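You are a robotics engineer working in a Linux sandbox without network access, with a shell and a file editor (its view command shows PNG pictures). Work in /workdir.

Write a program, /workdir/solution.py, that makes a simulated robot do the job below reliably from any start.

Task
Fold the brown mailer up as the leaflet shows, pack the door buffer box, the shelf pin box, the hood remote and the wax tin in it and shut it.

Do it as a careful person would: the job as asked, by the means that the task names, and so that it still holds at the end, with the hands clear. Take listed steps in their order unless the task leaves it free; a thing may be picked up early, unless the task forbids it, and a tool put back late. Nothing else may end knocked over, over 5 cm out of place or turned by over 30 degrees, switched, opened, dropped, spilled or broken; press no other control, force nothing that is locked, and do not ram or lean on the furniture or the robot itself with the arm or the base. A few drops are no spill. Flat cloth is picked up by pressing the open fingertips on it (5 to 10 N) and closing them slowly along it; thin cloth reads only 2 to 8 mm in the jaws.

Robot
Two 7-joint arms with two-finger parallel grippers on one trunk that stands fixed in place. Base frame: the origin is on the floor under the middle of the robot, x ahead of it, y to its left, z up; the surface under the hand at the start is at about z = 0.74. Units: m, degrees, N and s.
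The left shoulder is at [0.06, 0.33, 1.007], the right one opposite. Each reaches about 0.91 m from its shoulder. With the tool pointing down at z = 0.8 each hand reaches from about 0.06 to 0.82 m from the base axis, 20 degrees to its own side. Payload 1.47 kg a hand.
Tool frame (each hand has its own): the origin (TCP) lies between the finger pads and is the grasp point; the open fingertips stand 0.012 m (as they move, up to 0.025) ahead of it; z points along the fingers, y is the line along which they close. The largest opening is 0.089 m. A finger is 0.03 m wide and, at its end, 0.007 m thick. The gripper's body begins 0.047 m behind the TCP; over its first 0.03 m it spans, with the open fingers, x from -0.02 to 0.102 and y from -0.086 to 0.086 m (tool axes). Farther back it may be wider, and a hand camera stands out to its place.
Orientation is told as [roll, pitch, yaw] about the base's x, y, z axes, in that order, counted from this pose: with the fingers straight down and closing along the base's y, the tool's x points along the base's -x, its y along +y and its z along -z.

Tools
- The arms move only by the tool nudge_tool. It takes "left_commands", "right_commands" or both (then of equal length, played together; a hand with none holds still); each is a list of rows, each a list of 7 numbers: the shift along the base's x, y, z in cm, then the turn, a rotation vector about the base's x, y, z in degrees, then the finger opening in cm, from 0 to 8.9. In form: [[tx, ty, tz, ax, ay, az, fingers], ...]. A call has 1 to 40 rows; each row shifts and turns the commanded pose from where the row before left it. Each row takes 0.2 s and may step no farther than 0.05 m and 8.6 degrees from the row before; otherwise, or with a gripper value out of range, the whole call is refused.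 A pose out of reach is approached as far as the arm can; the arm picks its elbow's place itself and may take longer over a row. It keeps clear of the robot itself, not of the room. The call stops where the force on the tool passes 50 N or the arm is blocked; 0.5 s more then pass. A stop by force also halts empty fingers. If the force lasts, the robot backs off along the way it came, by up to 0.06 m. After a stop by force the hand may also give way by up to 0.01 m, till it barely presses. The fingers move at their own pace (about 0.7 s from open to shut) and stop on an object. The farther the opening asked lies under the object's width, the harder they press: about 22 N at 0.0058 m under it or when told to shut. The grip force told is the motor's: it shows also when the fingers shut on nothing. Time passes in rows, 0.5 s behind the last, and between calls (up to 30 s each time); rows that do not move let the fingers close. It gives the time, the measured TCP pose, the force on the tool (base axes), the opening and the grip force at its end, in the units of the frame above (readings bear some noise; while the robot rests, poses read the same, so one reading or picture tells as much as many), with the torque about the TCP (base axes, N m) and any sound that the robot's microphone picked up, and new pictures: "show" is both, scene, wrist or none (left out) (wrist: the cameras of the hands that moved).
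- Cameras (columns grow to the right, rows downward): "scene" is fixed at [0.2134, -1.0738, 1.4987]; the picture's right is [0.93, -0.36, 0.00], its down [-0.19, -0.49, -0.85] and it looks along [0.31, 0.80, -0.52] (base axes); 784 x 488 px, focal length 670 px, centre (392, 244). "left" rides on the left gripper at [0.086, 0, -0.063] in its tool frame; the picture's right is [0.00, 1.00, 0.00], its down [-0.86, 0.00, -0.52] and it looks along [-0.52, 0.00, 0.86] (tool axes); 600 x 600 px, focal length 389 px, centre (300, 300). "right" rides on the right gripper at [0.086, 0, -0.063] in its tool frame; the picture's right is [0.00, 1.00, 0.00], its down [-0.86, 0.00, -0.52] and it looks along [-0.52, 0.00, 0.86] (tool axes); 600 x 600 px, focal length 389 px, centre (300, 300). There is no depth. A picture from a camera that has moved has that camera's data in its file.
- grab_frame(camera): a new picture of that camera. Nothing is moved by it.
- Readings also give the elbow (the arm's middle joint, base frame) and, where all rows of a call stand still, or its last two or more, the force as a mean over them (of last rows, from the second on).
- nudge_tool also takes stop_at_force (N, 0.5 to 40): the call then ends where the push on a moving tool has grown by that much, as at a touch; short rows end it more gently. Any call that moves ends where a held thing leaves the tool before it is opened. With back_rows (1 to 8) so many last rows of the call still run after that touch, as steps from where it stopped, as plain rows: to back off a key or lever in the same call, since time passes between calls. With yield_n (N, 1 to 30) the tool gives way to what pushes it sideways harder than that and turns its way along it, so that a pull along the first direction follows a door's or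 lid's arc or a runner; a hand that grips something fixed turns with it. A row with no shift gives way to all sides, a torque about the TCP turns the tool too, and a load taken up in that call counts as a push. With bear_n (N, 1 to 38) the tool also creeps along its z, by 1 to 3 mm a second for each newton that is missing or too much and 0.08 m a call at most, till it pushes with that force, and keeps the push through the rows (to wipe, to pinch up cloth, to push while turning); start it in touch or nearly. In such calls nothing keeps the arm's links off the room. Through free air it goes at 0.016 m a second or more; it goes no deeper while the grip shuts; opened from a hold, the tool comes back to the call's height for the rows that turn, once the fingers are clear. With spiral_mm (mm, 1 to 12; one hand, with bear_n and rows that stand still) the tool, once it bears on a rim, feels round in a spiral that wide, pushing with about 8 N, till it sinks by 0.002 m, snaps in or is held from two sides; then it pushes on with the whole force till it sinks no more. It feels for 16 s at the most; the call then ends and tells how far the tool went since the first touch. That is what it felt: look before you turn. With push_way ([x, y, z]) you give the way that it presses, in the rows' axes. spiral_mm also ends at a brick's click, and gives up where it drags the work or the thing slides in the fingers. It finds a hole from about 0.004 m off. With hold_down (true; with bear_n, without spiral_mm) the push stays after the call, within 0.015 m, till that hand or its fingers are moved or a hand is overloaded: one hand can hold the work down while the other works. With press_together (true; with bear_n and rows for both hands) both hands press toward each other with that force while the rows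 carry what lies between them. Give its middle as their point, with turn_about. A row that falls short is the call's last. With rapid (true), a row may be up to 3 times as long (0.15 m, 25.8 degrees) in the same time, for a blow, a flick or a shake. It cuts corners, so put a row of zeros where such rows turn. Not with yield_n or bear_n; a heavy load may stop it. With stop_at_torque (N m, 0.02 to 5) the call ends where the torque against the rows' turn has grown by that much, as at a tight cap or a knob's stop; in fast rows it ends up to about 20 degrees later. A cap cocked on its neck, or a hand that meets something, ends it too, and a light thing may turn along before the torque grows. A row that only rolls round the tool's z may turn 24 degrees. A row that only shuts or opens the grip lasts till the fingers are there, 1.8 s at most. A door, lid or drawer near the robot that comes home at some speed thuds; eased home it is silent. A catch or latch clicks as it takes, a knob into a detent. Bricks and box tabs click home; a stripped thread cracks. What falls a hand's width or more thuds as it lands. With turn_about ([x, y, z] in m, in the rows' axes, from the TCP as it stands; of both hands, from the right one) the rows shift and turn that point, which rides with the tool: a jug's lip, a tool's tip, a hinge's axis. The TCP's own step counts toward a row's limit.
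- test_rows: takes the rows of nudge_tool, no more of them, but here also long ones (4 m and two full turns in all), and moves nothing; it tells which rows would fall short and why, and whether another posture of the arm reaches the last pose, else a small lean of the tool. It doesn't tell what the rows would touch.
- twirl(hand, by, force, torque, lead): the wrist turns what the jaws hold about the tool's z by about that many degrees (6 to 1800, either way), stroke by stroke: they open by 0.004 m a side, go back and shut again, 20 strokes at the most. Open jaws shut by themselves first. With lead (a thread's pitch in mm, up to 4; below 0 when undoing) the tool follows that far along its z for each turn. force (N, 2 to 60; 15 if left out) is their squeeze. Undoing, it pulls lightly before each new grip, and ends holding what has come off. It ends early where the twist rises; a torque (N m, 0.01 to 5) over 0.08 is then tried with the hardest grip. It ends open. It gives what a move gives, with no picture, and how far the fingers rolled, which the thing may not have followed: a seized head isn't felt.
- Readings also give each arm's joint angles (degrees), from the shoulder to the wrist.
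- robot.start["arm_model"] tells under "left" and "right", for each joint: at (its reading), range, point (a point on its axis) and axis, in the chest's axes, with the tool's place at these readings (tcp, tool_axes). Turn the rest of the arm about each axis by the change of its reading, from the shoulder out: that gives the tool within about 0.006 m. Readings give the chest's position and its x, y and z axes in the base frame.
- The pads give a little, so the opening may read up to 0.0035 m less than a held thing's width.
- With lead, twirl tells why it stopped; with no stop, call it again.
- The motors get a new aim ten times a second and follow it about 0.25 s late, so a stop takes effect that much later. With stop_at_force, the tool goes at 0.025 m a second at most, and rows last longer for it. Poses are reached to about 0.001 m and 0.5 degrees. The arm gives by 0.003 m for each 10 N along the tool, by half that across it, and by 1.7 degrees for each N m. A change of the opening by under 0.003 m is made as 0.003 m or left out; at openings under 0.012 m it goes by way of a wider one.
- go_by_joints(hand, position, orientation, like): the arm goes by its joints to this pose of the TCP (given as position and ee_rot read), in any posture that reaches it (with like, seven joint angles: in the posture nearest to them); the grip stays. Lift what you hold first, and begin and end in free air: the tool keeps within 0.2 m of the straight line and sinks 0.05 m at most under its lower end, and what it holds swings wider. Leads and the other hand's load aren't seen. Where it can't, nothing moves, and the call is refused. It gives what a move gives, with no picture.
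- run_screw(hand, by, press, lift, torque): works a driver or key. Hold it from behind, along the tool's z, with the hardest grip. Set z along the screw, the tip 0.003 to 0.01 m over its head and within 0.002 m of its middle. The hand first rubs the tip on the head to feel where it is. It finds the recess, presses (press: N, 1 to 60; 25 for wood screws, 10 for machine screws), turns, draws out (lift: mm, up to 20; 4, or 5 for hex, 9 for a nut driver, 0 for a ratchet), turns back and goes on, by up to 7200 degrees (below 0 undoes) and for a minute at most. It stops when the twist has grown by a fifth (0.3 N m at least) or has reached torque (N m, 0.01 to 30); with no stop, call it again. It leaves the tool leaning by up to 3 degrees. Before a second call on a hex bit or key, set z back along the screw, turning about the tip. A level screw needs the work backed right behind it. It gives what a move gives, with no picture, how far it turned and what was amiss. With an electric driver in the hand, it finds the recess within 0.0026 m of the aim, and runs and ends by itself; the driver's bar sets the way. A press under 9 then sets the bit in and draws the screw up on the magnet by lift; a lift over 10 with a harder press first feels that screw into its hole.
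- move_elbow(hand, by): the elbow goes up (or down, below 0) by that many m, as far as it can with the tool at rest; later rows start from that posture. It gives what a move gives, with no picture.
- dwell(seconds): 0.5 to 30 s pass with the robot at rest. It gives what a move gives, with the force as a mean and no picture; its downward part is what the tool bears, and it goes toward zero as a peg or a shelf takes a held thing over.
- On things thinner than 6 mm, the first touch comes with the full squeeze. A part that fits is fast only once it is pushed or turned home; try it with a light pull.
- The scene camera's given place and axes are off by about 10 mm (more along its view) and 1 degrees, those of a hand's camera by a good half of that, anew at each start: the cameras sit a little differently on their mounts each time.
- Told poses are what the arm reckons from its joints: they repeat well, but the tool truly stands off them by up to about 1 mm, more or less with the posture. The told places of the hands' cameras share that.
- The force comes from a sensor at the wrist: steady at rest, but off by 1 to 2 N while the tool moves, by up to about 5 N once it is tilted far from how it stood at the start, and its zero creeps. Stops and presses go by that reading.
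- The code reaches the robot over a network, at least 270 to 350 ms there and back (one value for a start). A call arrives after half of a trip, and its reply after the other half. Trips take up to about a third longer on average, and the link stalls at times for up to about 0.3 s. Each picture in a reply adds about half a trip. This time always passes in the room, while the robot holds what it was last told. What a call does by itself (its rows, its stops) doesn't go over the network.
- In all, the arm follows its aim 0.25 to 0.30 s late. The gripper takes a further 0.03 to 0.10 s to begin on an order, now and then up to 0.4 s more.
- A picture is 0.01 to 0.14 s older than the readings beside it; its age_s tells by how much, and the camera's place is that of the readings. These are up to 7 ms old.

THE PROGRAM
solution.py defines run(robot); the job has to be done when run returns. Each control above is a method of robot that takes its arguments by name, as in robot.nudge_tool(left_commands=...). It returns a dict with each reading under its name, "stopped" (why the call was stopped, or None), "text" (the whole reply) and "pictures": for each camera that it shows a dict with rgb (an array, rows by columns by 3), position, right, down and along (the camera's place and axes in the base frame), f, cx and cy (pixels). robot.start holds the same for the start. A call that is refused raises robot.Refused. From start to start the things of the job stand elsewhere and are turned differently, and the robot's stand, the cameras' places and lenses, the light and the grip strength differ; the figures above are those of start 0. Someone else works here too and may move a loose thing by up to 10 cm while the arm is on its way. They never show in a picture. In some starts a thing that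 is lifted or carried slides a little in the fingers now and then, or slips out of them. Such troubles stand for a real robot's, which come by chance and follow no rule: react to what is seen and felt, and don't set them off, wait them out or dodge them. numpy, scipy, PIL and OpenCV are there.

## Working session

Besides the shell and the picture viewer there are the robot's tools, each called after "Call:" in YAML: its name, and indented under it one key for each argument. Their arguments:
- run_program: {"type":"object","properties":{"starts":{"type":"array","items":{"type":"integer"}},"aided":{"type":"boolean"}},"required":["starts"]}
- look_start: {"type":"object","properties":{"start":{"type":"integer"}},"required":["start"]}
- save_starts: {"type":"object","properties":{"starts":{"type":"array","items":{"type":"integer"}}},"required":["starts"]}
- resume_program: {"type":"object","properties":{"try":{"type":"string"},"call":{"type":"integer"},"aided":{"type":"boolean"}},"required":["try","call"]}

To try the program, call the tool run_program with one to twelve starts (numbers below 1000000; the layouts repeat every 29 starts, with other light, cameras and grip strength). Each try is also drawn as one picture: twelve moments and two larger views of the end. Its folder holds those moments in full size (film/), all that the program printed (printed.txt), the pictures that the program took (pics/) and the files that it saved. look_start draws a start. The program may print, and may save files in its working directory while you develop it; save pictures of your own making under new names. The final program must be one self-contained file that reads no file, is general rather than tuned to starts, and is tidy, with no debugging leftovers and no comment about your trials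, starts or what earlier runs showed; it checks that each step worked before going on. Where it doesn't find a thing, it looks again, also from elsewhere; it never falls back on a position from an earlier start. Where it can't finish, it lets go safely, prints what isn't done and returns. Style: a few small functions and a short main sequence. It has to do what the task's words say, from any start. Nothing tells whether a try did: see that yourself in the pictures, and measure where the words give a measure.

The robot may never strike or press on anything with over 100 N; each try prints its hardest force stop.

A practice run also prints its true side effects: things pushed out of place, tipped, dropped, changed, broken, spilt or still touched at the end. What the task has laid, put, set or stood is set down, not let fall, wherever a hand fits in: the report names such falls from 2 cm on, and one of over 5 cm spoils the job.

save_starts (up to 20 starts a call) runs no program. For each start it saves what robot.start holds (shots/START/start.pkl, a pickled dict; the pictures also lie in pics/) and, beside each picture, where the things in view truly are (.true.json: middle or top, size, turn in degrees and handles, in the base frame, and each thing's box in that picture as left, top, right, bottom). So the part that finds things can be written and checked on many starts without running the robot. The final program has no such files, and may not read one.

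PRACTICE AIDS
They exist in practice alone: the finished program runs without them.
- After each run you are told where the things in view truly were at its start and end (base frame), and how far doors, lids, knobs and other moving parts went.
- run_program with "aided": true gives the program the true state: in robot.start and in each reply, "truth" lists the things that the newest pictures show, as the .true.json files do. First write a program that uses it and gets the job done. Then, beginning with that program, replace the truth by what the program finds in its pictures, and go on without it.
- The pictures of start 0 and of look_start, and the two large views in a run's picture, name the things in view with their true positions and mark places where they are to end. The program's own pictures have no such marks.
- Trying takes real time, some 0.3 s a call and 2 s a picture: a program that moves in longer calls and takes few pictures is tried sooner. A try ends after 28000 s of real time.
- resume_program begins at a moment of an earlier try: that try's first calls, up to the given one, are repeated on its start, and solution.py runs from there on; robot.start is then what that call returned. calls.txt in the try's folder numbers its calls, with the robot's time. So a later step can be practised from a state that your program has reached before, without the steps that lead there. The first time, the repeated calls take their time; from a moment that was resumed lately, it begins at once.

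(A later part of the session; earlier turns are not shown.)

```bash
cd /workdir && cat src/g_pack.py
```

```text
# ---------------------------------------------------------------- packing

# In the order of packing: where the hand has room to set a thing down, and where it is pushed to from there.
# The places leave the walls free for the lid's wings and tuck flap.
STOWAGE = {'hood remote': (vec(-5, 26, 0), vec(-5, 61, 0)), 'door buffer box': (vec(-5, -25, 0), vec(-5, -55, 0)),
           'shelf pin box': (vec(4, 4, 0), vec(34, 4, 0)), 'wax tin': (vec(-21, 4, 0), vec(-21, 4, 0))}
WALLS = vec(57.5, 90, 0)  # of the box, inside
HINGE = vec(59, 0, 64.5)  # of the lid


def inside(u, v=0):
    """The hand's attitude with its fingertips at this place in the box: leaning clear of the lid and the walls."""
    return leaning(180, [ramp(u, [-5, 4, 35], [0, -5, -18]), ramp(v, [-70, -45, 45, 70], [14, 0, 0, -14])])


def hold_box(bot, scene, h):
    """Press on a side wall, one fingertip lying across it, while the other hand sees that the box stays put."""
    def place():
        views = [bot.view(-h)]
        return fit_mailer(views, slide_mailer(views, scene.mailer))[0].frame.world([-WALLS, WALLS])

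    for _ in range(3):
        frame, before = scene.frame, place()
        pose = frame.pose((-28, h * 106, 61), attitude(h * 90, 10, h * 90), 36)
        park(bot, frame, {h: h * 90}, width=36)
        bot.move(h, pose.shifted(frame.axes @ (-20, h * 40, 66)), pose.shifted(15 * UP))
        bot.move(h, pose, step=5)
        bot.bear(h, 28)
        if abs(place() - before).max() < 4.5:
            return frame
        bot.let_up([h], 50)
        scene.check()
    raise Failed('the box does not stay put')


def check_lid(scene, expected):
    """Measure the lid, its wings and its tuck flap."""
    angles = {**scene.folds, **expected}
    scene.check(*[any_angle(name, angles[name]) for name in ('lid', ('wing', LEFT), ('wing', RIGHT), 'tuck')])


def lid_point(lid, tuck, along, out=0):
    """A point on the tuck flap (on the lid, where `along` is below 0), `out` off the card's middle."""
    def way(angle):
        return vec(-sin(angle), 0, cos(angle))

    angle = lid + tuck * (along > 0)
    return HINGE + 115 * way(lid) + along * way(angle) + out * way(angle - 90)


def stand_lid_up(bot, scene):
    """Bend a lid that leans over the box back, far enough for it to spring upright."""
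    def pose(lid):
        return against(frame, lid_point(lid, 0, -25) + (0, 55, 0), level(180), attitude(180, 30, 155))

    frame, start = hold_box(bot, scene, RIGHT), scene.folds['lid']
    clear = pose(start + 16)
    way_in = [clear.shifted(frame.axes @ (-45, v, 0)) for v in (120, 0)]
    park(bot, frame, {LEFT: 180}, 160, 0)
    bot.move(LEFT, *way_in, clear)
    bot.move(LEFT, pose(0), pose(-9 - 0.8 * start), clear, step=8)
    bot.move(LEFT, *way_in[::-1])
    bot.let_up([RIGHT], 50)
    check_lid(scene, {'lid': 1})


def keep_lid_up(bot, scene):
    until(lambda: scene.folds['lid'] < 8, partial(stand_lid_up, bot, scene), 'standing the lid upright')


def push_home(bot, frame, h, thing):
    """Push the thing along the box's floor with the fingertips, from where it was set down to its place."""
    def behind(at, gap):
        reach, width = (thing.length / 2 + 15, 20) if way[0] else (thing.width / 2 + 12, 0)
        return frame.pose(at - way * (reach + gap) + 8 * UP, inside(spot[0]), width)

    spot, place = STOWAGE[thing.name]
    way = np.sign(place - spot)
    if way.any():
        bot.move(h, behind(spot, 6).shifted(28 * UP))
        if bot.move(h, behind(spot, 6), step=10, stop_at_force=8):
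            bot.move(h, behind(place, 0), behind(place, 8), step=8, stop_at_force=8)


def look_in(bot, scene, h):
    """See from above where the things in the box lie now. Gives the pictures."""
    over = scene.frame.pose((-5, 0, 255), attitude(180), OPEN)
    bot.travel({h: [bot.aim[h].at_height(max(bot.aim[h].at[2] - TABLE, 260)), over]})
    views = [bot.view(h)]
    scene.check()
    for thing in scene.packed:
        scene.things[thing.name] = search_thing(thing.name, views, around(thing.frame, 75, 3), thing.floor) or thing
    return views


def find_packed(bot, scene, h, name, floor):
    """See where the thing is that the hand has left; `floor` tells where it was set down."""
    likely = None
    if abs(scene.frame.local(bot.aim[h].at)[1]) < LANE - 30:
        thing = search_thing(name, look_in(bot, scene, h), around(scene.frame, 120, 3), floor or 3, 0.35)
        likely = thing if thing and scene.in_box(thing) else None
    if likely and floor:
        scene.things[name] = likely
    else:
        scene.search(name, likely)


def set_in(bot, frame, h, goal):
    """Carry what the hand holds round the lid and over the wall, and lower it to the goal; where that fails,
    stand it on the table again. Tells whether it stands in the box."""
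    lifted, high = bot.aim[h].shifted(32 * UP), goal.at[2] - TABLE + 76
    beside = [lifted._replace(at=frame.world((u, h * LANE, lifted.at[2] - TABLE)), axes=axes)
              for u, axes in ((frame.local(lifted.at)[0], lifted.axes), (-10, goal.axes))]
    over = [beside[1].at_height(high), goal.shifted(frame.axes @ (-10, 0, 76)), goal.at_height(high)]
    if bot.move(h, lifted) and bot.travel({h: beside}) and bot.move(h, *over) and holds(bot, h):
        if lower(bot, h, goal) < 22:
            return True
    if holds(bot, h):
        bot.move(h, bot.aim[h].at_height(high), over[0], beside[1])
        lower(bot, h, beside[1].shifted(-32 * UP))
    return False


def carry_in(bot, scene, name):
    """Beside the pin box's ends there is no room for fingers: they stop over its neighbours and let it slide out."""
    frame, spot, no_room = scene.frame, STOWAGE[name][0], name == 'shelf pin box'
    height = 6 if abs(spot[1]) < 10 else 3
    h, thing = pick(bot, scene, name, height)
    if reach_of(h, thing.frame.origin) > FAR:
        return put_aside(bot, scene, h, thing, work_zone(frame, frame))
    goal = frame.pose(spot + (26 if no_room else height + 3) * UP, inside(spot[0]), thing.width)
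    taken = any(np.linalg.norm(frame.local(each.frame.origin) - spot) < 35 for each in scene.packed)
    floor = set_in(bot, frame, h, goal.opened(bot.aim[h].width)) * (20 if taken else 3)
    bot.grip(h, thing.width + 5)
    if floor == 3:
        bot.shift(h, (13 if no_room else 30) * UP)
        push_home(bot, frame, h, thing)
    bot.move(h, *[bot.aim[h].shifted(frame.axes @ by) for by in ((-5, 0, 45), (-15, 0, 130))])
    find_packed(bot, scene, h, name, floor)


def astray(scene):
    """The things in the box that lie where the lid's flaps come down, or where things that follow are to go."""
    def wrong(thing):
        corners = scene.frame.local(thing.frame.world(thing.corners))
        off = abs(corners - STOWAGE[thing.name][1]).max(0) - thing.corners[0]
        return (corners[:, 0].min() < -52 or abs(corners[:, 1]).max() > 85.5
                or len(scene.packed) < len(STOWAGE) and (off[0] > 10 or off[1] > 7))

    return [thing.name for thing in scene.packed if wrong(thing)]


def put_right(bot, scene, name):
    """Slide a thing in the box to its place by way of the wall there, which squares it. The hand on the other side
    holds the box, so a thing that has to cross the middle only goes that far at a time."""
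    def pose(at):
        axes = leaning(180, [-18, h * ramp(h * at[1], [-10, 45, 75], [20, 0, -14])])
        return on_top(thing, frame.axes @ axes, frame.axes @ (at - start + (12, -h * 6, 0)))

    keep_lid_up(bot, scene)
    (spot, place), v = STOWAGE[name], scene.frame.local(scene.things[name].frame.origin)[1]
    h = LEFT if (v if abs(v) > 10 else place[1]) > 0 else RIGHT
    frame, thing = hold_box(bot, scene, -h), scene.things[name]
    start, way = frame.local(thing.frame.origin), np.sign(place - spot)
    stops = [place + way * (WALLS - abs(place) - thing.corners[0] + 4), place + way * 4]
    park(bot, frame, {h: 180}, 160, 0)
    slide(bot, h, *map(pose, [start] + (stops if h * place[1] > -10 else [place * (1, 0, 0)])))
    bot.let_up([-h], 50)
    find_packed(bot, scene, h, name, 3)


def tidy_up(bot, scene):
    for _ in range(4):
        if astray(scene):
            put_right(bot, scene, astray(scene)[0])


def pack(bot, scene, name):
    until(lambda: scene.things[name].floor, partial(carry_in, bot, scene, name), f'packing the {name}', 6)
    tidy_up(bot, scene)


# ---------------------------------------------------------------- shutting the lid

def wing_pose(frame, s, angle, gap=0):
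    angles, tilt = [0, 90, 130, 165], rot((0, 1, 0), ramp(angle, [0, 15, 90, 160], [0, -8, 0, 7]))
    axes = leaning(180, [ramp(angle, angles, [0, 0, -8, -18]), s * ramp(angle, angles, [24, 25, 22, 8])])
    behind = tilt @ level(s * angle)
    point = tilt @ (55 * UP + 40 * level(s * (angle + 90))) + HINGE + (0, s * 86.5, 0)
    return against(frame, point + gap * behind, behind, axes)


def fold_wing(bot, scene, s):
    frame, start = hold_box(bot, scene, -s), scene.folds['wing', s]
    first = wing_pose(frame, s, start, 14)
    park(bot, frame, {s: 180}, width=0)
    bot.move(s, first.shifted(frame.axes @ (-60, s * 90, 30)), first.shifted(frame.axes @ (5, s * 70, 15)), first)
    if bot.move(s, *[wing_pose(frame, s, a) for a in span(start, 163, 5)], step=12, stop_at_force=12):
        bot.move(s, *[wing_pose(frame, s, a) for a in span(155, 70, 8)])
    bot.shift(s, frame.axes @ (-20, s * 60, 20))
    bot.let_up([-s], 50)
    check_lid(scene, {('wing', s): 86})


def fork_pose(frame, angle, width=6, up=0):
    return frame.pose(lid_point(0, angle, 26 + up) + (0, 60, 0), rot((0, 1, 0), -angle) @ attitude(-90, 4, 90), width)


def crease_tuck(bot, scene):
    """Take the tuck flap between the fingers and twist it over."""
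    frame, start = hold_box(bot, scene, RIGHT), scene.folds['tuck']
    park(bot, frame, {LEFT: -90}, width=24)
    bot.move(LEFT, bot.aim[LEFT].at_height(290), fork_pose(frame, start, 24, 45), fork_pose(frame, start, 24))
    bot.grip(LEFT, 6)
    bot.move(LEFT, *[fork_pose(frame, a) for a in (*span(start, 105, 5), *span(100, 55, 6))])
    bot.move(LEFT, fork_pose(frame, 55, 20), fork_pose(frame, 55, 20, 55))
    bot.move(LEFT, frame.pose((-40, 120, 275), attitude(-90), 20))
    bot.let_up([RIGHT], 50)
    check_lid(scene, {'tuck': 52})


def fold_flaps(bot, scene):
    """Fold the wings and the tuck flap in, and again whichever of them springs back."""
    def left_to_do():
        wings = [partial(fold_wing, s=s) for s in (RIGHT, LEFT) if scene.folds['wing', s] < 66]
        return wings + [crease_tuck] * bool(scene.folds['tuck'] < 40)

    until(lambda: not left_to_do(), lambda: (keep_lid_up(bot, scene), left_to_do()[0](bot, scene)),
          'folding the wings and the tuck flap', 7)


def between(frame, front, back):
    """The left hand's two fingertips at these points."""
    apart = back - front
    return frame.pose((front + back) / 2 + (0, 45, 0), attitude(90, azimuth_of(apart[::2]), 180), np.linalg.norm(apart))


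def bending_pose(frame, lid, tuck, back_off=0):
    """One finger behind the lid, the other drawing the tuck flap toward it."""
    front = lid_point(0, tuck, ramp(tuck, [80, 100], [36, 41]), ramp(tuck, [55, 90], [5, 1.5])) + back_off * UP
    return between(frame, *[HINGE + rot((0, 1, 0), -lid) @ (each - HINGE) for each in (front, vec(63, 0, front[2]))])


def leading_pose(frame, lid):
    tuck, on_tuck, on_lid = (ramp(lid, [0, 30, 60, 68, 74], each) for each in (
        [117, 117, 116, 114, 113], [41, 37, 35, 32, 28], [18, 35, 44, 46, 46]))
    return between(frame, lid_point(lid, tuck, on_tuck, 1.5), lid_point(lid, 0, -on_lid, 1.5))


def pushing_pose(frame, lid):
    back = lid_point(lid, 0, -46, 1.5)
    return between(frame, back - (68, 0, 0), back)


def lead_lid_down(bot, scene):
    """Lead the lid down with its tuck flap drawn in, and let the flap go behind the front wall."""
    frame, start = hold_box(bot, scene, RIGHT), scene.folds['lid']
    park(bot, frame, {LEFT: 90}, 290)
    bot.move(LEFT, *[bending_pose(frame, start, 55, gap) for gap in (45, 25)])
    bot.move(LEFT, *[bending_pose(frame, start, a) for a in span(55, 117, 5)], step=10)
    bot.move(LEFT, *[leading_pose(frame, a) for a in span(start, 74, 3)], step=8, turn=4)
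    bot.move(LEFT, pushing_pose(frame, 74), step=5, turn=4)
    bot.move(LEFT, *[pushing_pose(frame, a) for a in span(74, 90, 3)])
    bot.move(LEFT, bot.aim[LEFT].shifted(10 * UP), bot.aim[LEFT].shifted(70 * UP), step=10)
    bot.let_up([RIGHT], 50)
    check_lid(scene, {'lid': 88, 'tuck': 90})


def shut_lid(bot, scene):
    fold_flaps(bot, scene)
    look_in(bot, scene, LEFT)
    tidy_up(bot, scene)
    lead_lid_down(bot, scene)


def press_lid(bot, scene):
    """Press on the lid's front with shut fingertips. Their height tells whether it is home, and a look that it stays."""
    pose = scene.frame.pose((-40, 0, 61), attitude(90))
    bot.travel({LEFT: [pose.shifted(120 * UP), pose.shifted(45 * UP)]})
    bot.move(LEFT, pose, step=4, stop_at_force=20)
    height = scene.frame.local(bot.tip(LEFT))[2]
    bot.let_up([LEFT], 70)
    check_lid(scene, {'lid': 88})
    scene.shut = height < 67 and scene.folds['lid'] > 78


# ---------------------------------------------------------------- the job

def the_steps(bot, scene):
    """In the leaflet's order: what is to be done, how it is seen to be done, and how it is done."""
    def bent(angle, *names):
        return lambda: all(scene.folds[name] > angle for name in names)

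    def with_room(action, *side):
        return lambda: (clear_away(bot, scene, scene.frame), action(bot, scene, *side))

    yield 'bringing the blank to the edge', partial(in_place, scene), partial(drag, bot, scene), 9
    yield 'folding the front wall', bent(55, 'front'), with_room(fold_front), 3
    yield 'lifting the lid', bent(22, 'back'), with_room(lift_back), 4
    yield 'folding the back wall', bent(55, 'back'), with_room(fold_back), 3
    for s in (RIGHT, LEFT):
        yield f'folding the {NAME[s]} ears', bent(62, ('back ear', s), ('front ear', s)), with_room(fold_ears, s), 3
    for s in (RIGHT, LEFT):
        yield f'rolling the {NAME[s]} wall in', lambda s=s: flap_angle(scene, s) > 250, with_room(fold_side, s), 4
    yield 'standing the lid upright', lambda: scene.folds['lid'] < 4, partial(stand_lid_up, bot, scene), 3
    for name in STOWAGE:
        yield f'packing the {name}', lambda name=name: scene.things[name].floor, partial(pack, bot, scene, name), 2
    yield 'shutting the lid', bent(70, 'lid'), partial(shut_lid, bot, scene), 3
    yield 'pressing the lid home', lambda: scene.shut, partial(press_lid, bot, scene), 3


def let_go(bot):
    """Set down whatever a hand holds, and take both hands up."""
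    for h in BOTH:
        if bot.aim[h].width and holds(bot, h):
            lower(bot, h, bot.aim[h].at_height(28))
            bot.grip(h, bot.pose(h).width + 8)
    bot.let_up(BOTH, 80)


def run(robot):
    bot, steps = Bot(robot), [('the whole job',)]
    try:
        steps = list(the_steps(bot, Scene(bot)))
        while steps:
            what, done, action, tries = steps[0]
            until(done, action, what, tries)
            steps.pop(0)
        print('The mailer is folded, packed and shut.')
    except (Failed, robot.Refused) as trouble:
        print(f'Stopped: {trouble}. Not done:', ', '.join(step[0] for step in steps))
        let_go(bot)
```

```bash
cd /workdir && cat src/a_geo.py src/c_bot.py src/d_scene.py
```

```text
"""Fold the roll-end mailer, pack the four things in it and shut it.

Lengths are in mm and angles in degrees. A hand or a side is +1 (left) or -1 (right).
The mailer's own axes are u (toward the lid), v (to its left) and z (up from the table),
with the origin under the middle of its floor.
"""
from collections import namedtuple
from functools import partial
from itertools import permutations

import cv2
import numpy as np
from scipy.spatial.transform import Rotation

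LEFT, RIGHT = 1, -1
BOTH = (LEFT, RIGHT)
NAME = {LEFT: 'left', RIGHT: 'right'}
TABLE = 740.0
OPEN = 89
FAR = 680  # from a shoulder; beyond it an upright hand is at the end of its reach
UP = np.array([0.0, 0.0, 1.0])
TOOL_DOWN = np.diag([-1.0, 1.0, -1.0])
ramp = np.interp


class Failed(Exception):
    """A step did not work and cannot be made good."""


# ---------------------------------------------------------------- geometry

def sin(a):
    return np.sin(np.radians(a))


def cos(a):
    return np.cos(np.radians(a))


def wrap(a, low=-180):
    return (a - low) % 360 + low


def vec(*parts):
    return np.array(parts, float)


def level(azimuth):
    return vec(cos(azimuth), sin(azimuth), 0)


def azimuth_of(d):
    return np.degrees(np.arctan2(d[1], d[0]))


def rot(axis, angle):
    axis = np.asarray(axis, float)
    return Rotation.from_rotvec(axis / np.linalg.norm(axis) * angle, degrees=True).as_matrix()


def turn_of(matrix):
    return Rotation.from_matrix(matrix).as_rotvec(degrees=True)


def span(a, b, step):
    return np.linspace(a, b, int(abs(b - a) / step) + 2)


def attitude(camera, lean=0, toward=0):
    """Fingers down, the hand's camera at an azimuth, its body leaning toward another."""
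    return rot(level(toward + 90), lean) @ rot(UP, camera - 180) @ TOOL_DOWN


def leaning(camera, lean):
    """The same with the lean as a level vector."""
    return attitude(camera, np.linalg.norm(lean), azimuth_of(lean))


def lean_of(axes):
    """The lean of an attitude as a level vector."""
    return level(azimuth_of(-axes[:, 2])) * np.degrees(np.arccos(min(-axes[2, 2], 1)))


def roll_of(h, axes):
    """The camera's azimuth, mirrored for the left hand, in the range that the wrist can pass through."""
    upright = leaning(180, lean_of(axes)).T @ axes
    return wrap(-h * (180 - azimuth_of(upright[:, 0])), -145)


def tip_length(width):
    """How far the fingertips stand ahead of the TCP at this opening."""
    return np.sqrt(55 ** 2 - (width / 2 - 9) ** 2) - 29.9


class Pose(namedtuple('Pose', 'at axes width')):
    """A hand's TCP and axes in the base frame, and its opening."""

    def shifted(self, by):
        return self._replace(at=self.at + by)

    def at_height(self, z):
        return self._replace(at=vec(*self.at[:2], TABLE + z))

    def opened(self, width):
        return self._replace(width=width)

    def rocked(self, turn):
        """Turned about the fingertips."""
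        reach = self.axes[:, 2] * tip_length(self.width)
        return Pose(self.at + reach - turn @ reach, turn @ self.axes, self.width)


class Frame:
    """A place and turn on the table."""

    def __init__(self, x, y, yaw):
        self.x, self.y, self.yaw = x, y, yaw
        self.origin, self.axes = vec(x, y, TABLE), rot(UP, yaw)

    def world(self, p):
        return self.origin + np.asarray(p, float) @ self.axes.T

    def local(self, p):
        return (p - self.origin) @ self.axes

    def pose(self, p, axes, width=0, finger=None):
        """The pose with the middle of the fingertips at p, or else the lowest corner
        of the pad that lies in the direction `finger`."""
        tip = vec(0, 0, tip_length(width))
        if finger is not None:
            tip[0] = -15 * np.clip(axes[2, 0] / 0.15, -1, 1)
            tip[1] = width / 2 * np.sign(axes[:, 1] @ finger)
        return Pose(self.world(p - axes @ tip), self.axes @ axes, width)


BASE = Frame(0, 0, 0)


# ---------------------------------------------------------------- the things

def mailer_panels():
    """name: (parent, point on its crease, direction away from the crease, outline when flat)"""
    def both_sides(half):
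        return half + [(u, -v) for u, v in half[::-1]]

    panels = {
        'floor': (None, (59, 0), (-1, 0), both_sides([(-59, 98.3), (59, 98.3)])),
        'front': ('floor', (-59, 0), (-1, 0),
                  both_sides([(-110, 2), (-113, 8), (-121, 11), (-121, 95), (-59, 95)])),
        'back': ('floor', (59, 0), (1, 0), both_sides([(59, 95), (122, 95)])),
        'lid': ('back', (122, 0), (1, 0), both_sides([(122, 87), (237, 87)])),
        'tuck': ('lid', (237, 0), (1, 0), both_sides([(237, 82.5), (275, 82.5), (288.5, 76.5), (294.3, 62)])),
    }
    ear = [(61, 95), (119.5, 95), (117.5, 125), (104.5, 149.5), (61, 149.5)]
    wing = [(125, 86.5), (132, 104), (144, 120), (159, 133), (178, 141), (212, 141), (230, 86.5)]
    for s in BOTH:
        for name, parent, outline in (
                ('front ear', 'front', [(-u, v) for u, v in ear]), ('back ear', 'back', ear),
                ('wing', 'lid', wing),
                ('outer', 'floor', [(-60, 98.3), (60, 98.3), (60, 161.4), (-60, 161.4)]),
                ('top', ('outer', s), [(-57, 161.4), (57, 161.4), (57, 168.1), (-57, 168.1)]),
                ('inner', ('top', s), [(-56.5, 168.1), (56.5, 168.1), (53.5, 230), (-53.5, 230)])):
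            panels[name, s] = (parent, (0, s * outline[0][1]), (0, s), [(u, s * v) for u, v in outline])
    return panels


PANELS = mailer_panels()
MIDDLE = vec(55, 0, 0)  # of the flat blank


class Slab:
    """An upright prism, with points along the rims of its two faces."""

    def __init__(self, outline, height):
        outline = np.array(outline, float)
        if cv2.contourArea(outline.astype('f4'), oriented=True) < 0:
            outline = outline[::-1]
        self.corners = np.array([[[*p, z] for p in outline] for z in (0, height)])
        points, outward = [], []
        for a, b in zip(outline, np.roll(outline, -1, 0)):
            count = max(int(np.linalg.norm(b - a) / 4), 1)
            for k in (np.arange(count) + 0.5) / count:
                points += [[*(a + (b - a) * k), z] for z in (0, height)]
                outward += 2 * [vec(b[1] - a[1], a[0] - b[0], 0) / np.linalg.norm(b - a)]
        self.points, self.outward = np.array(points), np.array(outward)
        self.faces = np.outer(np.sign(self.points[:, 2] - height / 2), UP)


class Mailer:
    """The mailer's place and the angles of its creases."""
    slabs = {name: Slab(panel[3], 3) for name, panel in PANELS.items()}

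    def __init__(self, frame, folds=()):
        self.frame, self.folds = frame, {**dict.fromkeys(PANELS, 0.0), **dict(folds)}

    def parts(self):
        """(slab, axes, origin) of each panel in the base frame."""
        placed = {None: (self.frame.axes, self.frame.origin)}
        for name, (parent, crease, away, _) in PANELS.items():
            axes, origin = placed[parent]
            crease, fold = vec(*crease, 1.5), rot((away[1], -away[0], 0), self.folds[name])
            placed[name] = axes @ fold, origin + axes @ (crease - fold @ crease)
        return [(self.slabs[name], *placed[name]) for name in PANELS]


# A thing's top is painted in patches: (x, y, length, width, corner radius, log of its colour over the table's).
# They tell its look as far in from its rim as `known`.
Kind = namedtuple('Kind', 'height patches known', defaults=[np.inf])
KINDS = {
    'door buffer box': Kind(17, [(0, 0, 66, 44, 0, (0.54, 0.5, 0.45)), (0, -5, 66, 2, 0, (-0.2, 0, -0.1)),
                                 (16.5, -14, 21, 9, 0, (0, 0, 0)), (-1, 8, 54, 5, 0, (0.3, 0.33, 0.28))]),
    'hood remote': Kind(16, [(0, 0, 78, 36, 4, (-0.7, -0.7, -0.7)), (-27, 0, 6, 20, 0, (-0.1, -0.1, -0.1)),
                             *[(x, 0, 10.5, 10.5, 5.2, (0.2, 0.2, 0.2)) for x in (-15, -1.3, 12.5)],
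                             (26.5, 0, 10.5, 10.5, 5.2, (-0.5, 0, -0.5))]),
    'shelf pin box': Kind(18, [(0, 0, 40, 62, 0, (-0.5, -0.2, 0.17)), (-5, 0, 2, 62, 0, (0.3, 0.3, 0.35)),
                               (-13, -16, 11, 22, 0, (0.25, 0.22, 0.22)), (7.5, 0, 6, 50, 0, (0.1, 0.15, 0.3))]),
    'wax tin': Kind(18, [(0, 0, 48, 48, 24, (0.2, -0.46, -0.6))], 5),
}


class Thing:
    """One of the things to pack. Its length lies along the frame's first axis; it is taken across its width."""

    def __init__(self, name, frame, floor=0):
        self.name, self.frame, self.floor = name, frame, floor
        self.length, self.width = KINDS[name].patches[0][2:4]
        self.corners = [(1, 1, 0), (-1, 1, 0), (-1, -1, 0), (1, -1, 0)] * vec(self.length, self.width, 0) / 2
        self.round = self.length == self.width

    def parts(self):
        return [(Slab(self.corners[:, :2], KINDS[self.name].height), self.frame.axes, self.frame.origin)]


# ---------------------------------------------------------------- the robot

def shoulder(h):
    return vec(60, 330 * h, 1007)


def outward(h, point):
    return level(azimuth_of(point - shoulder(h)))


def fill_in(poses, step, turn):
    """The poses after the first, with more between them where they lie too far apart for a row."""
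    path = []
    for a, b in zip(poses, poses[1:]):
        twist = turn_of(b.axes @ a.axes.T)
        count = max(1, int(np.ceil(max(np.linalg.norm(b.at - a.at) / step, np.linalg.norm(twist) / turn) - 1e-6)))
        path += [Pose(a.at + (b.at - a.at) * k, Rotation.from_rotvec(twist * k, degrees=True).as_matrix() @ a.axes,
                      a.width + (b.width - a.width) * k) for k in np.arange(1, count + 1) / count]
    return path


def row(a, b):
    return np.r_[(b.at - a.at) / 10, turn_of(b.axes @ a.axes.T), np.clip(b.width, 0, OPEN) / 10].tolist()


def swing(h, start, goal):
    """The way between two poses on which the wrist rolls the way round that it can."""
    rolls, leans = (np.array(part) for part in zip(*[(roll_of(h, p.axes), lean_of(p.axes)) for p in (start, goal)]))
    return [Pose(start.at + (goal.at - start.at) * k, leaning(-h * (rolls @ (1 - k, k)), (1 - k, k) @ leans),
                 goal.width) for k in np.linspace(0, 1, int(np.ptp(rolls) / 90) + 2)[1:]]


class Bot:
    """The robot in mm, with the pose that each hand was last told."""

    def __init__(self, robot):
        self.robot, self.reply = robot, robot.start
        self.cameras = {h: Camera() for h in BOTH}
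        self.aim = {h: self.pose(h) for h in BOTH}
        self.bearing = {}  # the force of a hand that holds the work down
        self.clicks = 0

    def read(self, h, name):
        return np.array(self.reply[f'{NAME[h]}_{name}'])

    def pose(self, h):
        axes = Rotation.from_euler('xyz', self.read(h, 'ee_rot'), degrees=True).as_matrix() @ TOOL_DOWN
        return Pose(self.read(h, 'position') * 1000, axes, min(float(self.read(h, 'width')) * 1000, OPEN))

    def force(self, h):
        return self.read(h, 'contact_force')

    def tip(self, h):
        at, axes, width = self.pose(h)
        return at + axes[:, 2] * tip_length(width)

    def aim_here(self, h):
        self.aim[h] = self.pose(h).opened(self.aim[h].width)

    def fell_short(self, h):
        pose, aim = self.pose(h), self.aim[h]
        return (np.linalg.norm(pose.at - aim.at) > 5 + np.linalg.norm(self.force(h))
                or np.linalg.norm(turn_of(pose.axes @ aim.axes.T)) > 4)

    def move_both(self, ways, step=35, turn=7, **options):
        """Lead each hand through its poses. Tells whether they got to the end."""
        paths = {h: fill_in([self.aim[h], *way], step, turn) for h, way in ways.items()}
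        count = max(map(len, paths.values()))
        self.bearing = {h: force for h, force in self.bearing.items() if h not in ways}
        for first in range(0, count, 40):
            rows = {}
            for h, path in paths.items():
                poses = [self.aim[h]] + [path[min(i, len(path) - 1)] for i in range(first, min(first + 40, count))]
                rows[NAME[h] + '_commands'], self.aim[h] = list(map(row, poses, poses[1:])), poses[-1]
            self.reply = self.robot.nudge_tool(**rows, **options)
            self.clicks += 'click' in self.reply['text']
            short = [h for h in paths if self.reply['stopped'] or 'bear_n' not in options and self.fell_short(h)]
            for h in paths if 'bear_n' in options else short:
                self.aim_here(h)
            if short:
                self.bear_again()
                return False
        return True

    def move(self, h, *way, **options):
        return self.move_both({h: way}, **options)

    def shift(self, h, by, **options):
        return self.move(h, self.aim[h].shifted(by), **options)

    def grip(self, h, width):
        self.move(h, self.aim[h].opened(width))
        return self.pose(h).width

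    def travel(self, stops):
        """Take each hand through free air by way of its stops. Tells whether they got there."""
        ways = {h: [pose for a, b in zip([self.aim[h], *way], way) for pose in swing(h, a, b)]
                for h, way in stops.items()}
        arrived = self.move_both(ways, turn=8.4)
        for h in stops:
            if np.linalg.norm(self.pose(h).at - self.aim[h].at) > 1.8:  # the robot has dropped a part of some move
                self.aim_here(h)
        return arrived

    def jump(self, h, pose):
        """Go to the pose by the joints, with the elbow high and well away from the other arm."""
        angles = Rotation.from_matrix(pose.axes @ TOOL_DOWN).as_euler('xyz', degrees=True)
        like = [5, -10, 0, 110, 0, 75, 10 - roll_of(h, pose.axes)]
        try:
            self.reply = self.robot.go_by_joints(hand=NAME[h], position=(pose.at / 1000).tolist(),
                                                 orientation=angles.tolist(), like=like)
            self.aim_here(h)
        except self.robot.Refused:
            self.travel({h: [pose]})

    def view(self, h):
        return View(self.robot.grab_frame(camera=NAME[h])['pictures'][NAME[h]], self.cameras[h])

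    def touch(self, h, pose):
        """Lower the hand past the pose till it touches. Tells how high above the pose that was."""
        self.move(h, pose.shifted(6 * UP))
        self.move(h, pose.shifted(-8 * UP), step=1.5, stop_at_force=2.5)
        return self.pose(h).at[2] - pose.at[2]

    def bear(self, h, force):
        """Press down and keep pressing, making up for the way the arm gives outward."""
        give = 0.33 * force * outward(h, self.aim[h].at)
        self.move(h, *[self.aim[h].shifted(-k * give) for k in (0, 0.2, 0.5, 0.75, 0.9, 1, 1, 1, 1, 1)],
                  bear_n=force, hold_down=True, push_way=[0, 0, -1])
        self.bearing[h] = force

    def bear_again(self):
        """A hard stop of one hand makes the other give up its hold."""
        for h, force in list(self.bearing.items()):
            if self.force(h)[2] < force / 2:
                self.aim_here(h)
                self.bear(h, force)

    def hold(self, h, pose, force):
        self.touch(h, pose)
        self.bear(h, force)

    def let_up(self, hands, height):
        """Ease off what the hands press on, and lift them."""
        goals, ways = {h: self.pose(h).opened(self.aim[h].width).shifted(height * UP) for h in hands}, {}
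        for h in hands:
            ease = max(self.force(h)[2], 0) * (0.33 * outward(h, self.aim[h].at) + UP / 1.5)
            ways[h] = [self.aim[h].shifted(k * ease) for k in (0.25, 0.5, 0.75, 1, 1)]
        self.move_both(ways)
        for _ in range(3):
            for h in hands:
                self.aim_here(h)
            if self.move_both({h: [goal] for h, goal in goals.items()}, step=12):
                return


def pressed(h, pose, depth):
    """The aim that presses down at the pose, making up for the way the arm gives outward."""
    return pose.shifted(-depth * (UP + 0.45 * outward(h, pose.at)))


# ---------------------------------------------------------------- keeping track

# Where the right hand looks from: its fingertips, its camera's azimuth and its lean toward that.
SURVEY = [((395, -230, 410), 165, 12), ((620, -170, 280), 0, 0), ((560, -114, 305), -90, 0)]
OTHER_LOOKS = [((560, -420, 300), -90, 0), ((640, -300, 300), 180, 0), ((480, -380, 280), 0, 0)]


def look_poses(look):
    (x, y, z), camera, lean = look
    return {h: BASE.pose((x, -h * y, z), attitude(-h * camera, lean, -h * camera), OPEN) for h in BOTH}


def both_views(bot):
    """Pictures from both hands, which are in free air. An elbow that has wandered off is brought back first."""
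    for h in BOTH:
        if abs(bot.read(h, 'joint angles')[2]) > 20:
            bot.jump(h, bot.aim[h])
    return [bot.view(h) for h in BOTH]


def views_from(bot, poses):
    high = {h: bot.aim[h].at_height(max(bot.aim[h].at[2] - TABLE, 260)) for h in poses}
    bot.travel({h: [high[h], pose] for h, pose in poses.items()})
    return both_views(bot)


def park(bot, frame, cameras, height=130, width=None):
    """Take the hands up and out beside the mailer, and turn their cameras to these azimuths there."""
    stops = {}
    for h, camera in cameras.items():
        aim = bot.aim[h]
        goal = Pose(frame.world((-15, h * 255, height)), frame.axes @ attitude(camera),
                    aim.width if width is None else width)
        risen = aim.at_height(max(aim.at[2] - TABLE, 130))
        stops[h] = [risen, risen._replace(at=vec(*goal.at[:2], risen.at[2]),
                                          axes=attitude(-h * roll_of(h, aim.axes))), goal]
    bot.travel(stops)


def any_angle(name, expected, most=110):
    """Choices for a crease: the expected angle first."""
    return [{name: angle} for angle in (expected, *range(0, most + 1, 8))]


class Scene:
    """What is known of the table, the mailer and the things."""

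    def __init__(self, bot):
        self.bot = bot
        for h, pose in look_poses(SURVEY[0]).items():
            bot.grip(h, OPEN)
            bot.jump(h, pose)
        views = []
        for look in SURVEY + OTHER_LOOKS:
            views += views_from(bot, look_poses(look))
            if len(views) >= 2 * len(SURVEY):
                self.mailer, seen = fit_mailer(views, search_mailer(views, {}), calibrate=True,
                                               reaches=(24, 16, 10, 6, 4, 3, 3))
                self.things = {name: search_thing(name, views, DESK) for name in KINDS}
                if seen > 0.5 and all(self.things.values()):
                    break
        else:
            raise Failed('the mailer and the four things were not all found')
        bare = bare_table(views)
        self.edge = near_edge(bare)
        covered = sum(DESK.footprint(each) for each in (self.mailer, *self.things.values()))
        self.table = bare | (distance_from(covered) < 25) & (self.edge.local(DESK.points)[..., 0] > 0)
        self.goal, self.shut = work_place(self), False

    @property
    def frame(self):
        return self.mailer.frame

    @property
    def folds(self):
        return self.mailer.folds

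    @property
    def is_box(self):
        return self.folds['outer', LEFT] > 80

    @property
    def packed(self):
        return [thing for thing in self.things.values() if thing.floor]

    def check(self, *choices):
        """Look at the mailer from both sides; measure its place, and its creases among these choices."""
        height = 340 if self.is_box else 250
        for turn in (0, 45, -45):
            beside = Frame(*self.frame.world(MIDDLE / 2)[:2], self.edge.yaw)
            park(self.bot, beside, {h: h * (90 + turn) for h in BOTH}, height, OPEN)
            views = both_views(self.bot)
            mailer = Mailer(self.frame, {**self.folds, **{k: v for each in choices for k, v in each[0].items()}})
            for _ in range(3):
                for each in choices:
                    mailer = choose_folds(views, mailer, each)
                loose = [name for name, angle in mailer.folds.items() if angle]
                mailer, seen = fit_mailer(views, slide_mailer(views, mailer), loose)
            if seen > 0.4:
                for thing in self.packed:
                    thing.frame = Frame(*mailer.frame.world(self.frame.local(thing.frame.origin))[:2],
                                        thing.frame.yaw + mailer.frame.yaw - self.frame.yaw)
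                self.mailer = mailer
                return seen
        raise Failed('the mailer is not as it should be')

    def in_box(self, thing):
        u, v, _ = self.frame.local(thing.frame.origin)
        return abs(u) < 50 and abs(v) < 85 and self.is_box

    def search(self, name, likely=None):
        """Look for a thing from one place after another; a faint match counts only if there is no other."""
        for look in SURVEY[::-1] + OTHER_LOOKS:
            views = views_from(self.bot, look_poses(look))
            for other, thing in self.things.items():
                if other != name and not thing.floor:
                    self.things[other] = search_thing(other, views, around(thing.frame, 180, 3)) or thing
            thing = search_thing(name, views, DESK)
            if thing:
                likely = Thing(name, thing.frame, 3 * self.in_box(thing))
                break
        if likely is None:
            raise Failed(f'the {name} was not found')
        self.things[name] = likely
        self.check()


def distance_from(mask):
    return cv2.distanceTransform(np.uint8(mask == 0), cv2.DIST_L2, 5) * DESK.step


def until(done, step, what, tries=3):
    """Repeat the step till it is seen to be done."""
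    for _ in range(tries):
        if done():
            return
        step()
    if not done():
        raise Failed(f'{what} did not work')
```

```bash
cd /workdir && cat src/e_things.py; cat dev/sum.py; cat dev/lg.sh dev/tr.sh
```

```text
# ---------------------------------------------------------------- handling the things

LANE = 280  # this far beside the mailer's middle a hand can turn without meeting the standing lid


def reach_of(h, point):
    return np.linalg.norm((point - shoulder(h))[..., :2], axis=-1)


def side_of(scene, thing):
    return LEFT if thing.frame.y > scene.frame.world(MIDDLE)[1] else RIGHT


def grasp_of(h, thing, height=4):
    """The pose that takes the thing: across its width, or leaning back from it where it lies far off."""
    at = thing.frame.origin
    away, lean = azimuth_of(at - shoulder(h)), ramp(reach_of(h, at), [FAR, 700, 820, 860], [0, 10, 26, 34])
    if thing.round:
        camera, width = away if lean else h * 90, thing.width
    elif lean:
        quarters = round((away - thing.frame.yaw) / 90)
        camera, width = thing.frame.yaw + 90 * quarters, (thing.width, thing.length)[quarters % 2]
        lean /= np.sqrt(cos(camera - away))
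    else:
        camera, width = -h * (-135 + (-h * thing.frame.yaw + 135) % 180), thing.width
    return BASE.pose(vec(*at[:2], thing.floor + height + 13 * sin(lean)), attitude(camera, lean, camera + 180), width)


def lane(scene, h, pose, height):
    """The pose moved out beside the mailer, where the hand passes the standing lid."""
    u, v, _ = scene.frame.local(pose.at)
    if scene.folds['back'] > 45:
        v = h * max(h * v, LANE)
    return pose._replace(at=scene.frame.world((u, v, height)))


def crowded(scene, thing):
    """Whether the thing lies too near the box or its lid for the hand to take it."""
    u, v, _ = scene.frame.local(thing.frame.origin)
    return scene.folds['back'] > 45 and (np.hypot(u - 59, max(abs(v) - 141, 0)) < 108 or abs(u) < 90 and abs(v) < 185)


def hemmed_in(scene, h, thing):
    """Whether another thing lies where a finger has to come down."""
    _, axes, width = grasp_of(h, thing)
    fingers = thing.frame.origin + [axes @ (x, s * (width / 2 + 18), 0) for x in (-9, 9) for s in BOTH]
    return any((abs(other.frame.local(fingers)[:, :2]) < vec(other.length, other.width) / 2 + 8).all(1).any()
               for other in scene.things.values() if other is not thing)


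def hover_over(bot, scene, h, name):
    """Go over the thing and look at it, till it is seen where it was expected. Tells whether it was."""
    for height in (140, 70, 70, 70):
        before = scene.things[name]
        if crowded(scene, before):
            break
        hover = grasp_of(h, before).opened(OPEN).shifted(height * UP)
        bot.travel({h: [lane(scene, h, hover, 170), hover] if height > 70 else [hover]})
        thing = search_thing(name, [bot.view(h)], around(before.frame, 180, 3))
        if thing is None:
            break
        scene.things[name] = thing
        if height == 70 and np.linalg.norm(thing.frame.origin - before.frame.origin) < 15:
            return True
    return False


def leave(bot, scene, h):
    """Take the empty hand up from a thing on the table and back beside the mailer."""
    risen = bot.aim[h].at_height(170)
    bot.travel({h: [risen, lane(scene, h, risen, 170)]})


def on_top(thing, axes, shift=0):
    """The shut fingertips on the thing's top, or this far from there."""
    top = BASE.local(thing.frame.origin) + (thing.floor + KINDS[thing.name].height + 4) * UP
    return BASE.pose(top + shift, axes)


def slide(bot, h, top, *way):
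    """Bear lightly on a thing's top at the first pose and slide it through the others."""
    over = top.shifted(45 * UP - 60 * top.axes[:, 2])
    bot.move(h, over.at_height(bot.aim[h].at[2] - TABLE), over)
    if bot.move(h, top.shifted(45 * UP), top.shifted(8 * UP), stop_at_force=3):
        bot.touch(h, top)
    height = bot.pose(h).at[2] - top.at[2]
    if height < 25:
        bot.move(h, *4 * [bot.aim[h]], *[pose.shifted(height * UP) for pose in way],
                 step=6, turn=3, bear_n=4, push_way=[0, 0, -1])
    bot.let_up([h], 45)
    bot.shift(h, -70 * bot.aim[h].axes[:, 2])


def pull_out(bot, scene, h, thing):
    """Draw a thing away from the box, the hand leaning clear of the wall and the wing."""
    frame = scene.frame
    u, v, _ = frame.local(thing.frame.origin)
    top = on_top(thing, frame.axes @ attitude(h * 90, 25, h * (105 if u < 59 else 70)))
    park(bot, frame, {h: h * 90}, 190, 0)
    slide(bot, h, top, top.shifted(frame.axes @ (0, h * (LANE - 15) - v, 0)))


def draw_apart(bot, scene, h, thing):
    """Slide a thing away from a neighbour that leaves the fingers no room."""
    spot, top = free_spot(scene, h, thing, work_zone(scene.frame, scene.goal)), on_top(thing, grasp_of(h, thing).axes)
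    slide(bot, h, top, top.shifted(spot - thing.frame.origin))


def close_on(bot, h, grasp):
    """Come down round a thing and grip it. Tells whether the fingers hold something of its width."""
    wide = grasp.opened(min(grasp.width + 24, OPEN))
    bot.travel({h: [wide.shifted(28 * UP)]})
    if bot.move(h, wide, step=5, stop_at_force=8) and abs(bot.grip(h, grasp.width - 7) - grasp.width + 1) < 3.5:
        return True
    bot.grip(h, wide.width)
    return False


def pick(bot, scene, name, height=4):
    """Close a hand on the thing. Gives that hand and the thing as it lay."""
    for _ in range(6):
        h = side_of(scene, scene.things[name])
        if crowded(scene, scene.things[name]):
            pull_out(bot, scene, h, scene.things[name])
        elif hover_over(bot, scene, h, name):
            thing = scene.things[name]
            if hemmed_in(scene, h, thing):
                draw_apart(bot, scene, h, thing)
            elif close_on(bot, h, grasp_of(h, thing, height)):
                return h, thing
        leave(bot, scene, h)
        scene.search(name)
    raise Failed(f'the {name} could not be taken')


def holds(bot, h):
    return bot.pose(h).width > bot.aim[h].width + 2


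def lower(bot, h, pose):
    """Lower what the hand holds till it stands. Tells how high above the pose that was."""
    bot.move(h, pose.shifted(-5 * UP), step=4, stop_at_force=3)
    return bot.pose(h).at[2] - pose.at[2]


def room_for(thing, blocked):
    """For each cell of DESK, how far the thing would lie from the blocked cells if it were there."""
    stamp = around(BASE, 48, DESK.step).footprint(Thing(thing.name, Frame(0, 0, thing.frame.yaw)))
    return distance_from(cv2.dilate(np.uint8(blocked), stamp))


def free_spot(scene, h, thing, zone):
    """The nearest place on the hand's side where the thing is out of the way and easy to take."""
    others = sum(DESK.footprint(other) for other in scene.things.values() if other.name != thing.name)
    room = np.min([room_for(thing, zone) - 11, room_for(thing, ~scene.table), room_for(thing, others) - 12,
                   FAR - 10 - reach_of(h, DESK.points), h * scene.goal.local(DESK.points)[..., 1]], 0)
    if room.max() <= 0:
        raise Failed(f'there is no room for the {thing.name}')
    way = np.linalg.norm(DESK.points - thing.frame.origin, axis=2)
    cost = np.where(room > 0, way - 30 * np.minimum(room, 19), np.inf)
    return DESK.points[np.unravel_index(cost.argmin(), cost.shape)]


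def put_aside(bot, scene, h, thing, zone):
    """Carry the thing that the hand has closed on to a free spot."""
    name, spot = thing.name, free_spot(scene, h, thing, zone)
    goal = bot.aim[h].shifted(spot - thing.frame.origin)
    if bot.move(h, bot.aim[h].shifted(24 * UP), goal.shifted(24 * UP), goal.shifted(8 * UP), step=25) and holds(bot, h):
        lower(bot, h, goal)
    bot.grip(h, min(goal.width + 27, OPEN))
    bot.shift(h, 40 * UP)
    scene.things[name] = Thing(name, Frame(*(spot + bot.aim[h].at - goal.at)[:2], thing.frame.yaw))
    found = hover_over(bot, scene, h, name)
    leave(bot, scene, h)
    if not found:
        scene.search(name)


def in_the_way(scene, zone):
    """The names of the things that lie in the zone or too far off."""
    return [name for name, thing in scene.things.items() if not thing.floor and (
        distance_from(zone)[DESK.footprint(thing) > 0].min() < 7
        or reach_of(side_of(scene, thing), thing.frame.origin) > FAR)]


def clear_away(bot, scene, goal):
    zone = work_zone(scene.frame, goal)
    until(lambda: not in_the_way(scene, zone),
          lambda: put_aside(bot, scene, *pick(bot, scene, in_the_way(scene, zone)[0]), zone), 'making room', 10)


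# ---------------------------------------------------------------- bringing the blank to the table's edge

CREEP = 1.2  # fingertips that drag the card go this much farther than it does


def work_place(scene):
    """Where the blank is folded: square to the table, its front wall over the edge and its lid in reach."""
    edge = scene.edge
    u = np.clip(510 - edge.x, 52, 95)
    right_end = edge.local(DESK.points[scene.table])[:, 1].min()
    v = np.clip(edge.local(scene.frame.origin)[1], max(right_end + LANE + 65, -60), 50)
    return Frame(*edge.world((u, min(v, ramp(edge.x + u, [490, 510, 540], [50, 0, -100])), 0))[:2], edge.yaw)


def stroke(frame, goal, share=1.0):
    """Where the blank is after this share of one stroke toward the goal."""
    yaw = frame.yaw + share * np.clip(wrap(goal.yaw - frame.yaw), -50, 50)
    middle = (1 - share) * frame.world(MIDDLE) + share * goal.world(MIDDLE)
    return Frame(*(middle - rot(UP, yaw) @ MIDDLE)[:2], yaw)


def work_zone(frame, goal):
    """The cells of DESK that the blank sweeps on its way, and those that the hands need round it."""
    u, v, _ = np.moveaxis(goal.local(DESK.points), 2, 0)
    zone = (abs(u) < 35) & (abs(v) < 320) | (abs(u - 255) < 60) & (abs(v + 130) < 40)
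    zone |= np.hypot(u - 59, np.maximum(abs(v) - 141, 0)) < 85
    for _ in range(4):
        for share in np.linspace(0, 1, 20):
            zone |= DESK.footprint(Mailer(stroke(frame, goal, share))) > 0
        frame = stroke(frame, goal)
    return zone


def in_place(scene):
    u, v, _ = scene.goal.local(scene.frame.origin)
    return -8 < u < 6 and abs(v) < 10 and abs(wrap(scene.frame.yaw - scene.goal.yaw)) < 2.5


def drag_points(scene):
    """For each hand the middle of a small flap that stays on the table, in reach and well to its side."""
    frames = [stroke(scene.frame, scene.goal, share) for share in (0, CREEP / 2, CREEP)]
    spots = [vec(u, s * v, 0) for u, v in ((-90, 120), (0, 130), (0, 198), (90, 120), (185, 112)) for s in BOTH]

    def margin(pair):
        left, right = (np.array([frame.world(spot) for frame in frames]) for spot in pair)
        return min(*(left - right)[:, 1] / 2 - 80, *scene.edge.local(np.r_[left, right])[:, 0],
                   *730 - reach_of(LEFT, left), *730 - reach_of(RIGHT, right))

    return dict(zip(BOTH, max(permutations(spots, 2), key=margin)))


def drag(bot, scene):
    """Slide the blank under two fingertips by one stroke."""
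    clear_away(bot, scene, scene.goal)
    points = drag_points(scene)

    def pose(h, share, z=0):
        point = stroke(scene.frame, scene.goal, share).world(points[h])
        return BASE.pose(BASE.local(point) + (z + 7) * UP, attitude(h * 90, 15, h * 100))

    bot.travel({h: [pose(h, 0).at_height(bot.aim[h].at[2] - TABLE), pose(h, 0, 20)] for h in BOTH})
    heights = {h: bot.touch(h, pose(h, 0)) for h in BOTH}
    count = int(max(np.linalg.norm(pose(h, CREEP).at - pose(h, 0).at) for h in BOTH) / 7) + 2
    shares = [0, 0, 0, 0, *np.linspace(0, CREEP, min(count, 35))]
    bot.move_both({h: [pose(h, k, heights[h]) for k in shares] for h in BOTH}, bear_n=9)
    bot.let_up(BOTH, 60)
    scene.mailer = Mailer(stroke(scene.frame, scene.goal))
    scene.check()
import sys,glob,re,itertools
for d in sorted(glob.glob(f'/workdir/runs/{sys.argv[1]}_start*')):
    L=open(d+'/log.txt').read().split('\n'); o=[]
    for l in L:
        if l.startswith('=='):
            w=l.split(); o.append(w[2].replace('fold_','').replace('carry_in','c')+''.join(x[0] if x[0].isalpha() else {'-1':'R','1':'L'}.get(x,'') for x in w[3:4] if not x.startswith('t=')))
        elif 'aside' in l: o.append('a')
        elif 'failed' in l or 'False' in l or 'FAILED' in l: o.append('!'+l.split()[0])
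        elif 'left the tool' in l: o.append('~slip')
        elif 'SHORT' in l: o.append('~short')
        elif 'thing off' in l: o.append('~off')
        elif 'passed its limit' in l: o.append('!FORCE')
        elif 'thud' in l: o.append('!thud')
        elif 'out of reach' in l: o.append('~reach')
        elif 'lowered' in l: o.append('~low'+l.split()[1])
        elif 'walls' in l: o.append('w')
    print(d[-3:],' '.join(k+(f'x{n}' if (n:=len(list(g)))>1 else '') for k,g in itertools.groupby(o)))
#!/bin/bash
# lg.sh run [regex of folds to hide]
sed -E "s/ (${2:-XX})=[-0-9]+\/[-0-9]+//g; s/\/-99//g; s/the commanded pose is now the measured one//; s/  +/ /g" /workdir/runs/$1/log.txt | cut -c1-190
#!/bin/bash
# tr.sh run from to [q]
awk -v a=$2 -v b=$3 '$1>=a && $1<=b' /workdir/runs/$1/trace.txt | if [ -z "$4" ]; then sed 's/ q\[[^]]*\]//g'; else cat; fi | sed -E 's/ t[0-9]+ / /; s/stopped in r/STOP/; s/<[a-z_]*//; s/\.[0-9]*//g' | sed -E "s/ (${5:-XX})=-?[0-9]+//g" | cut -c1-210
```

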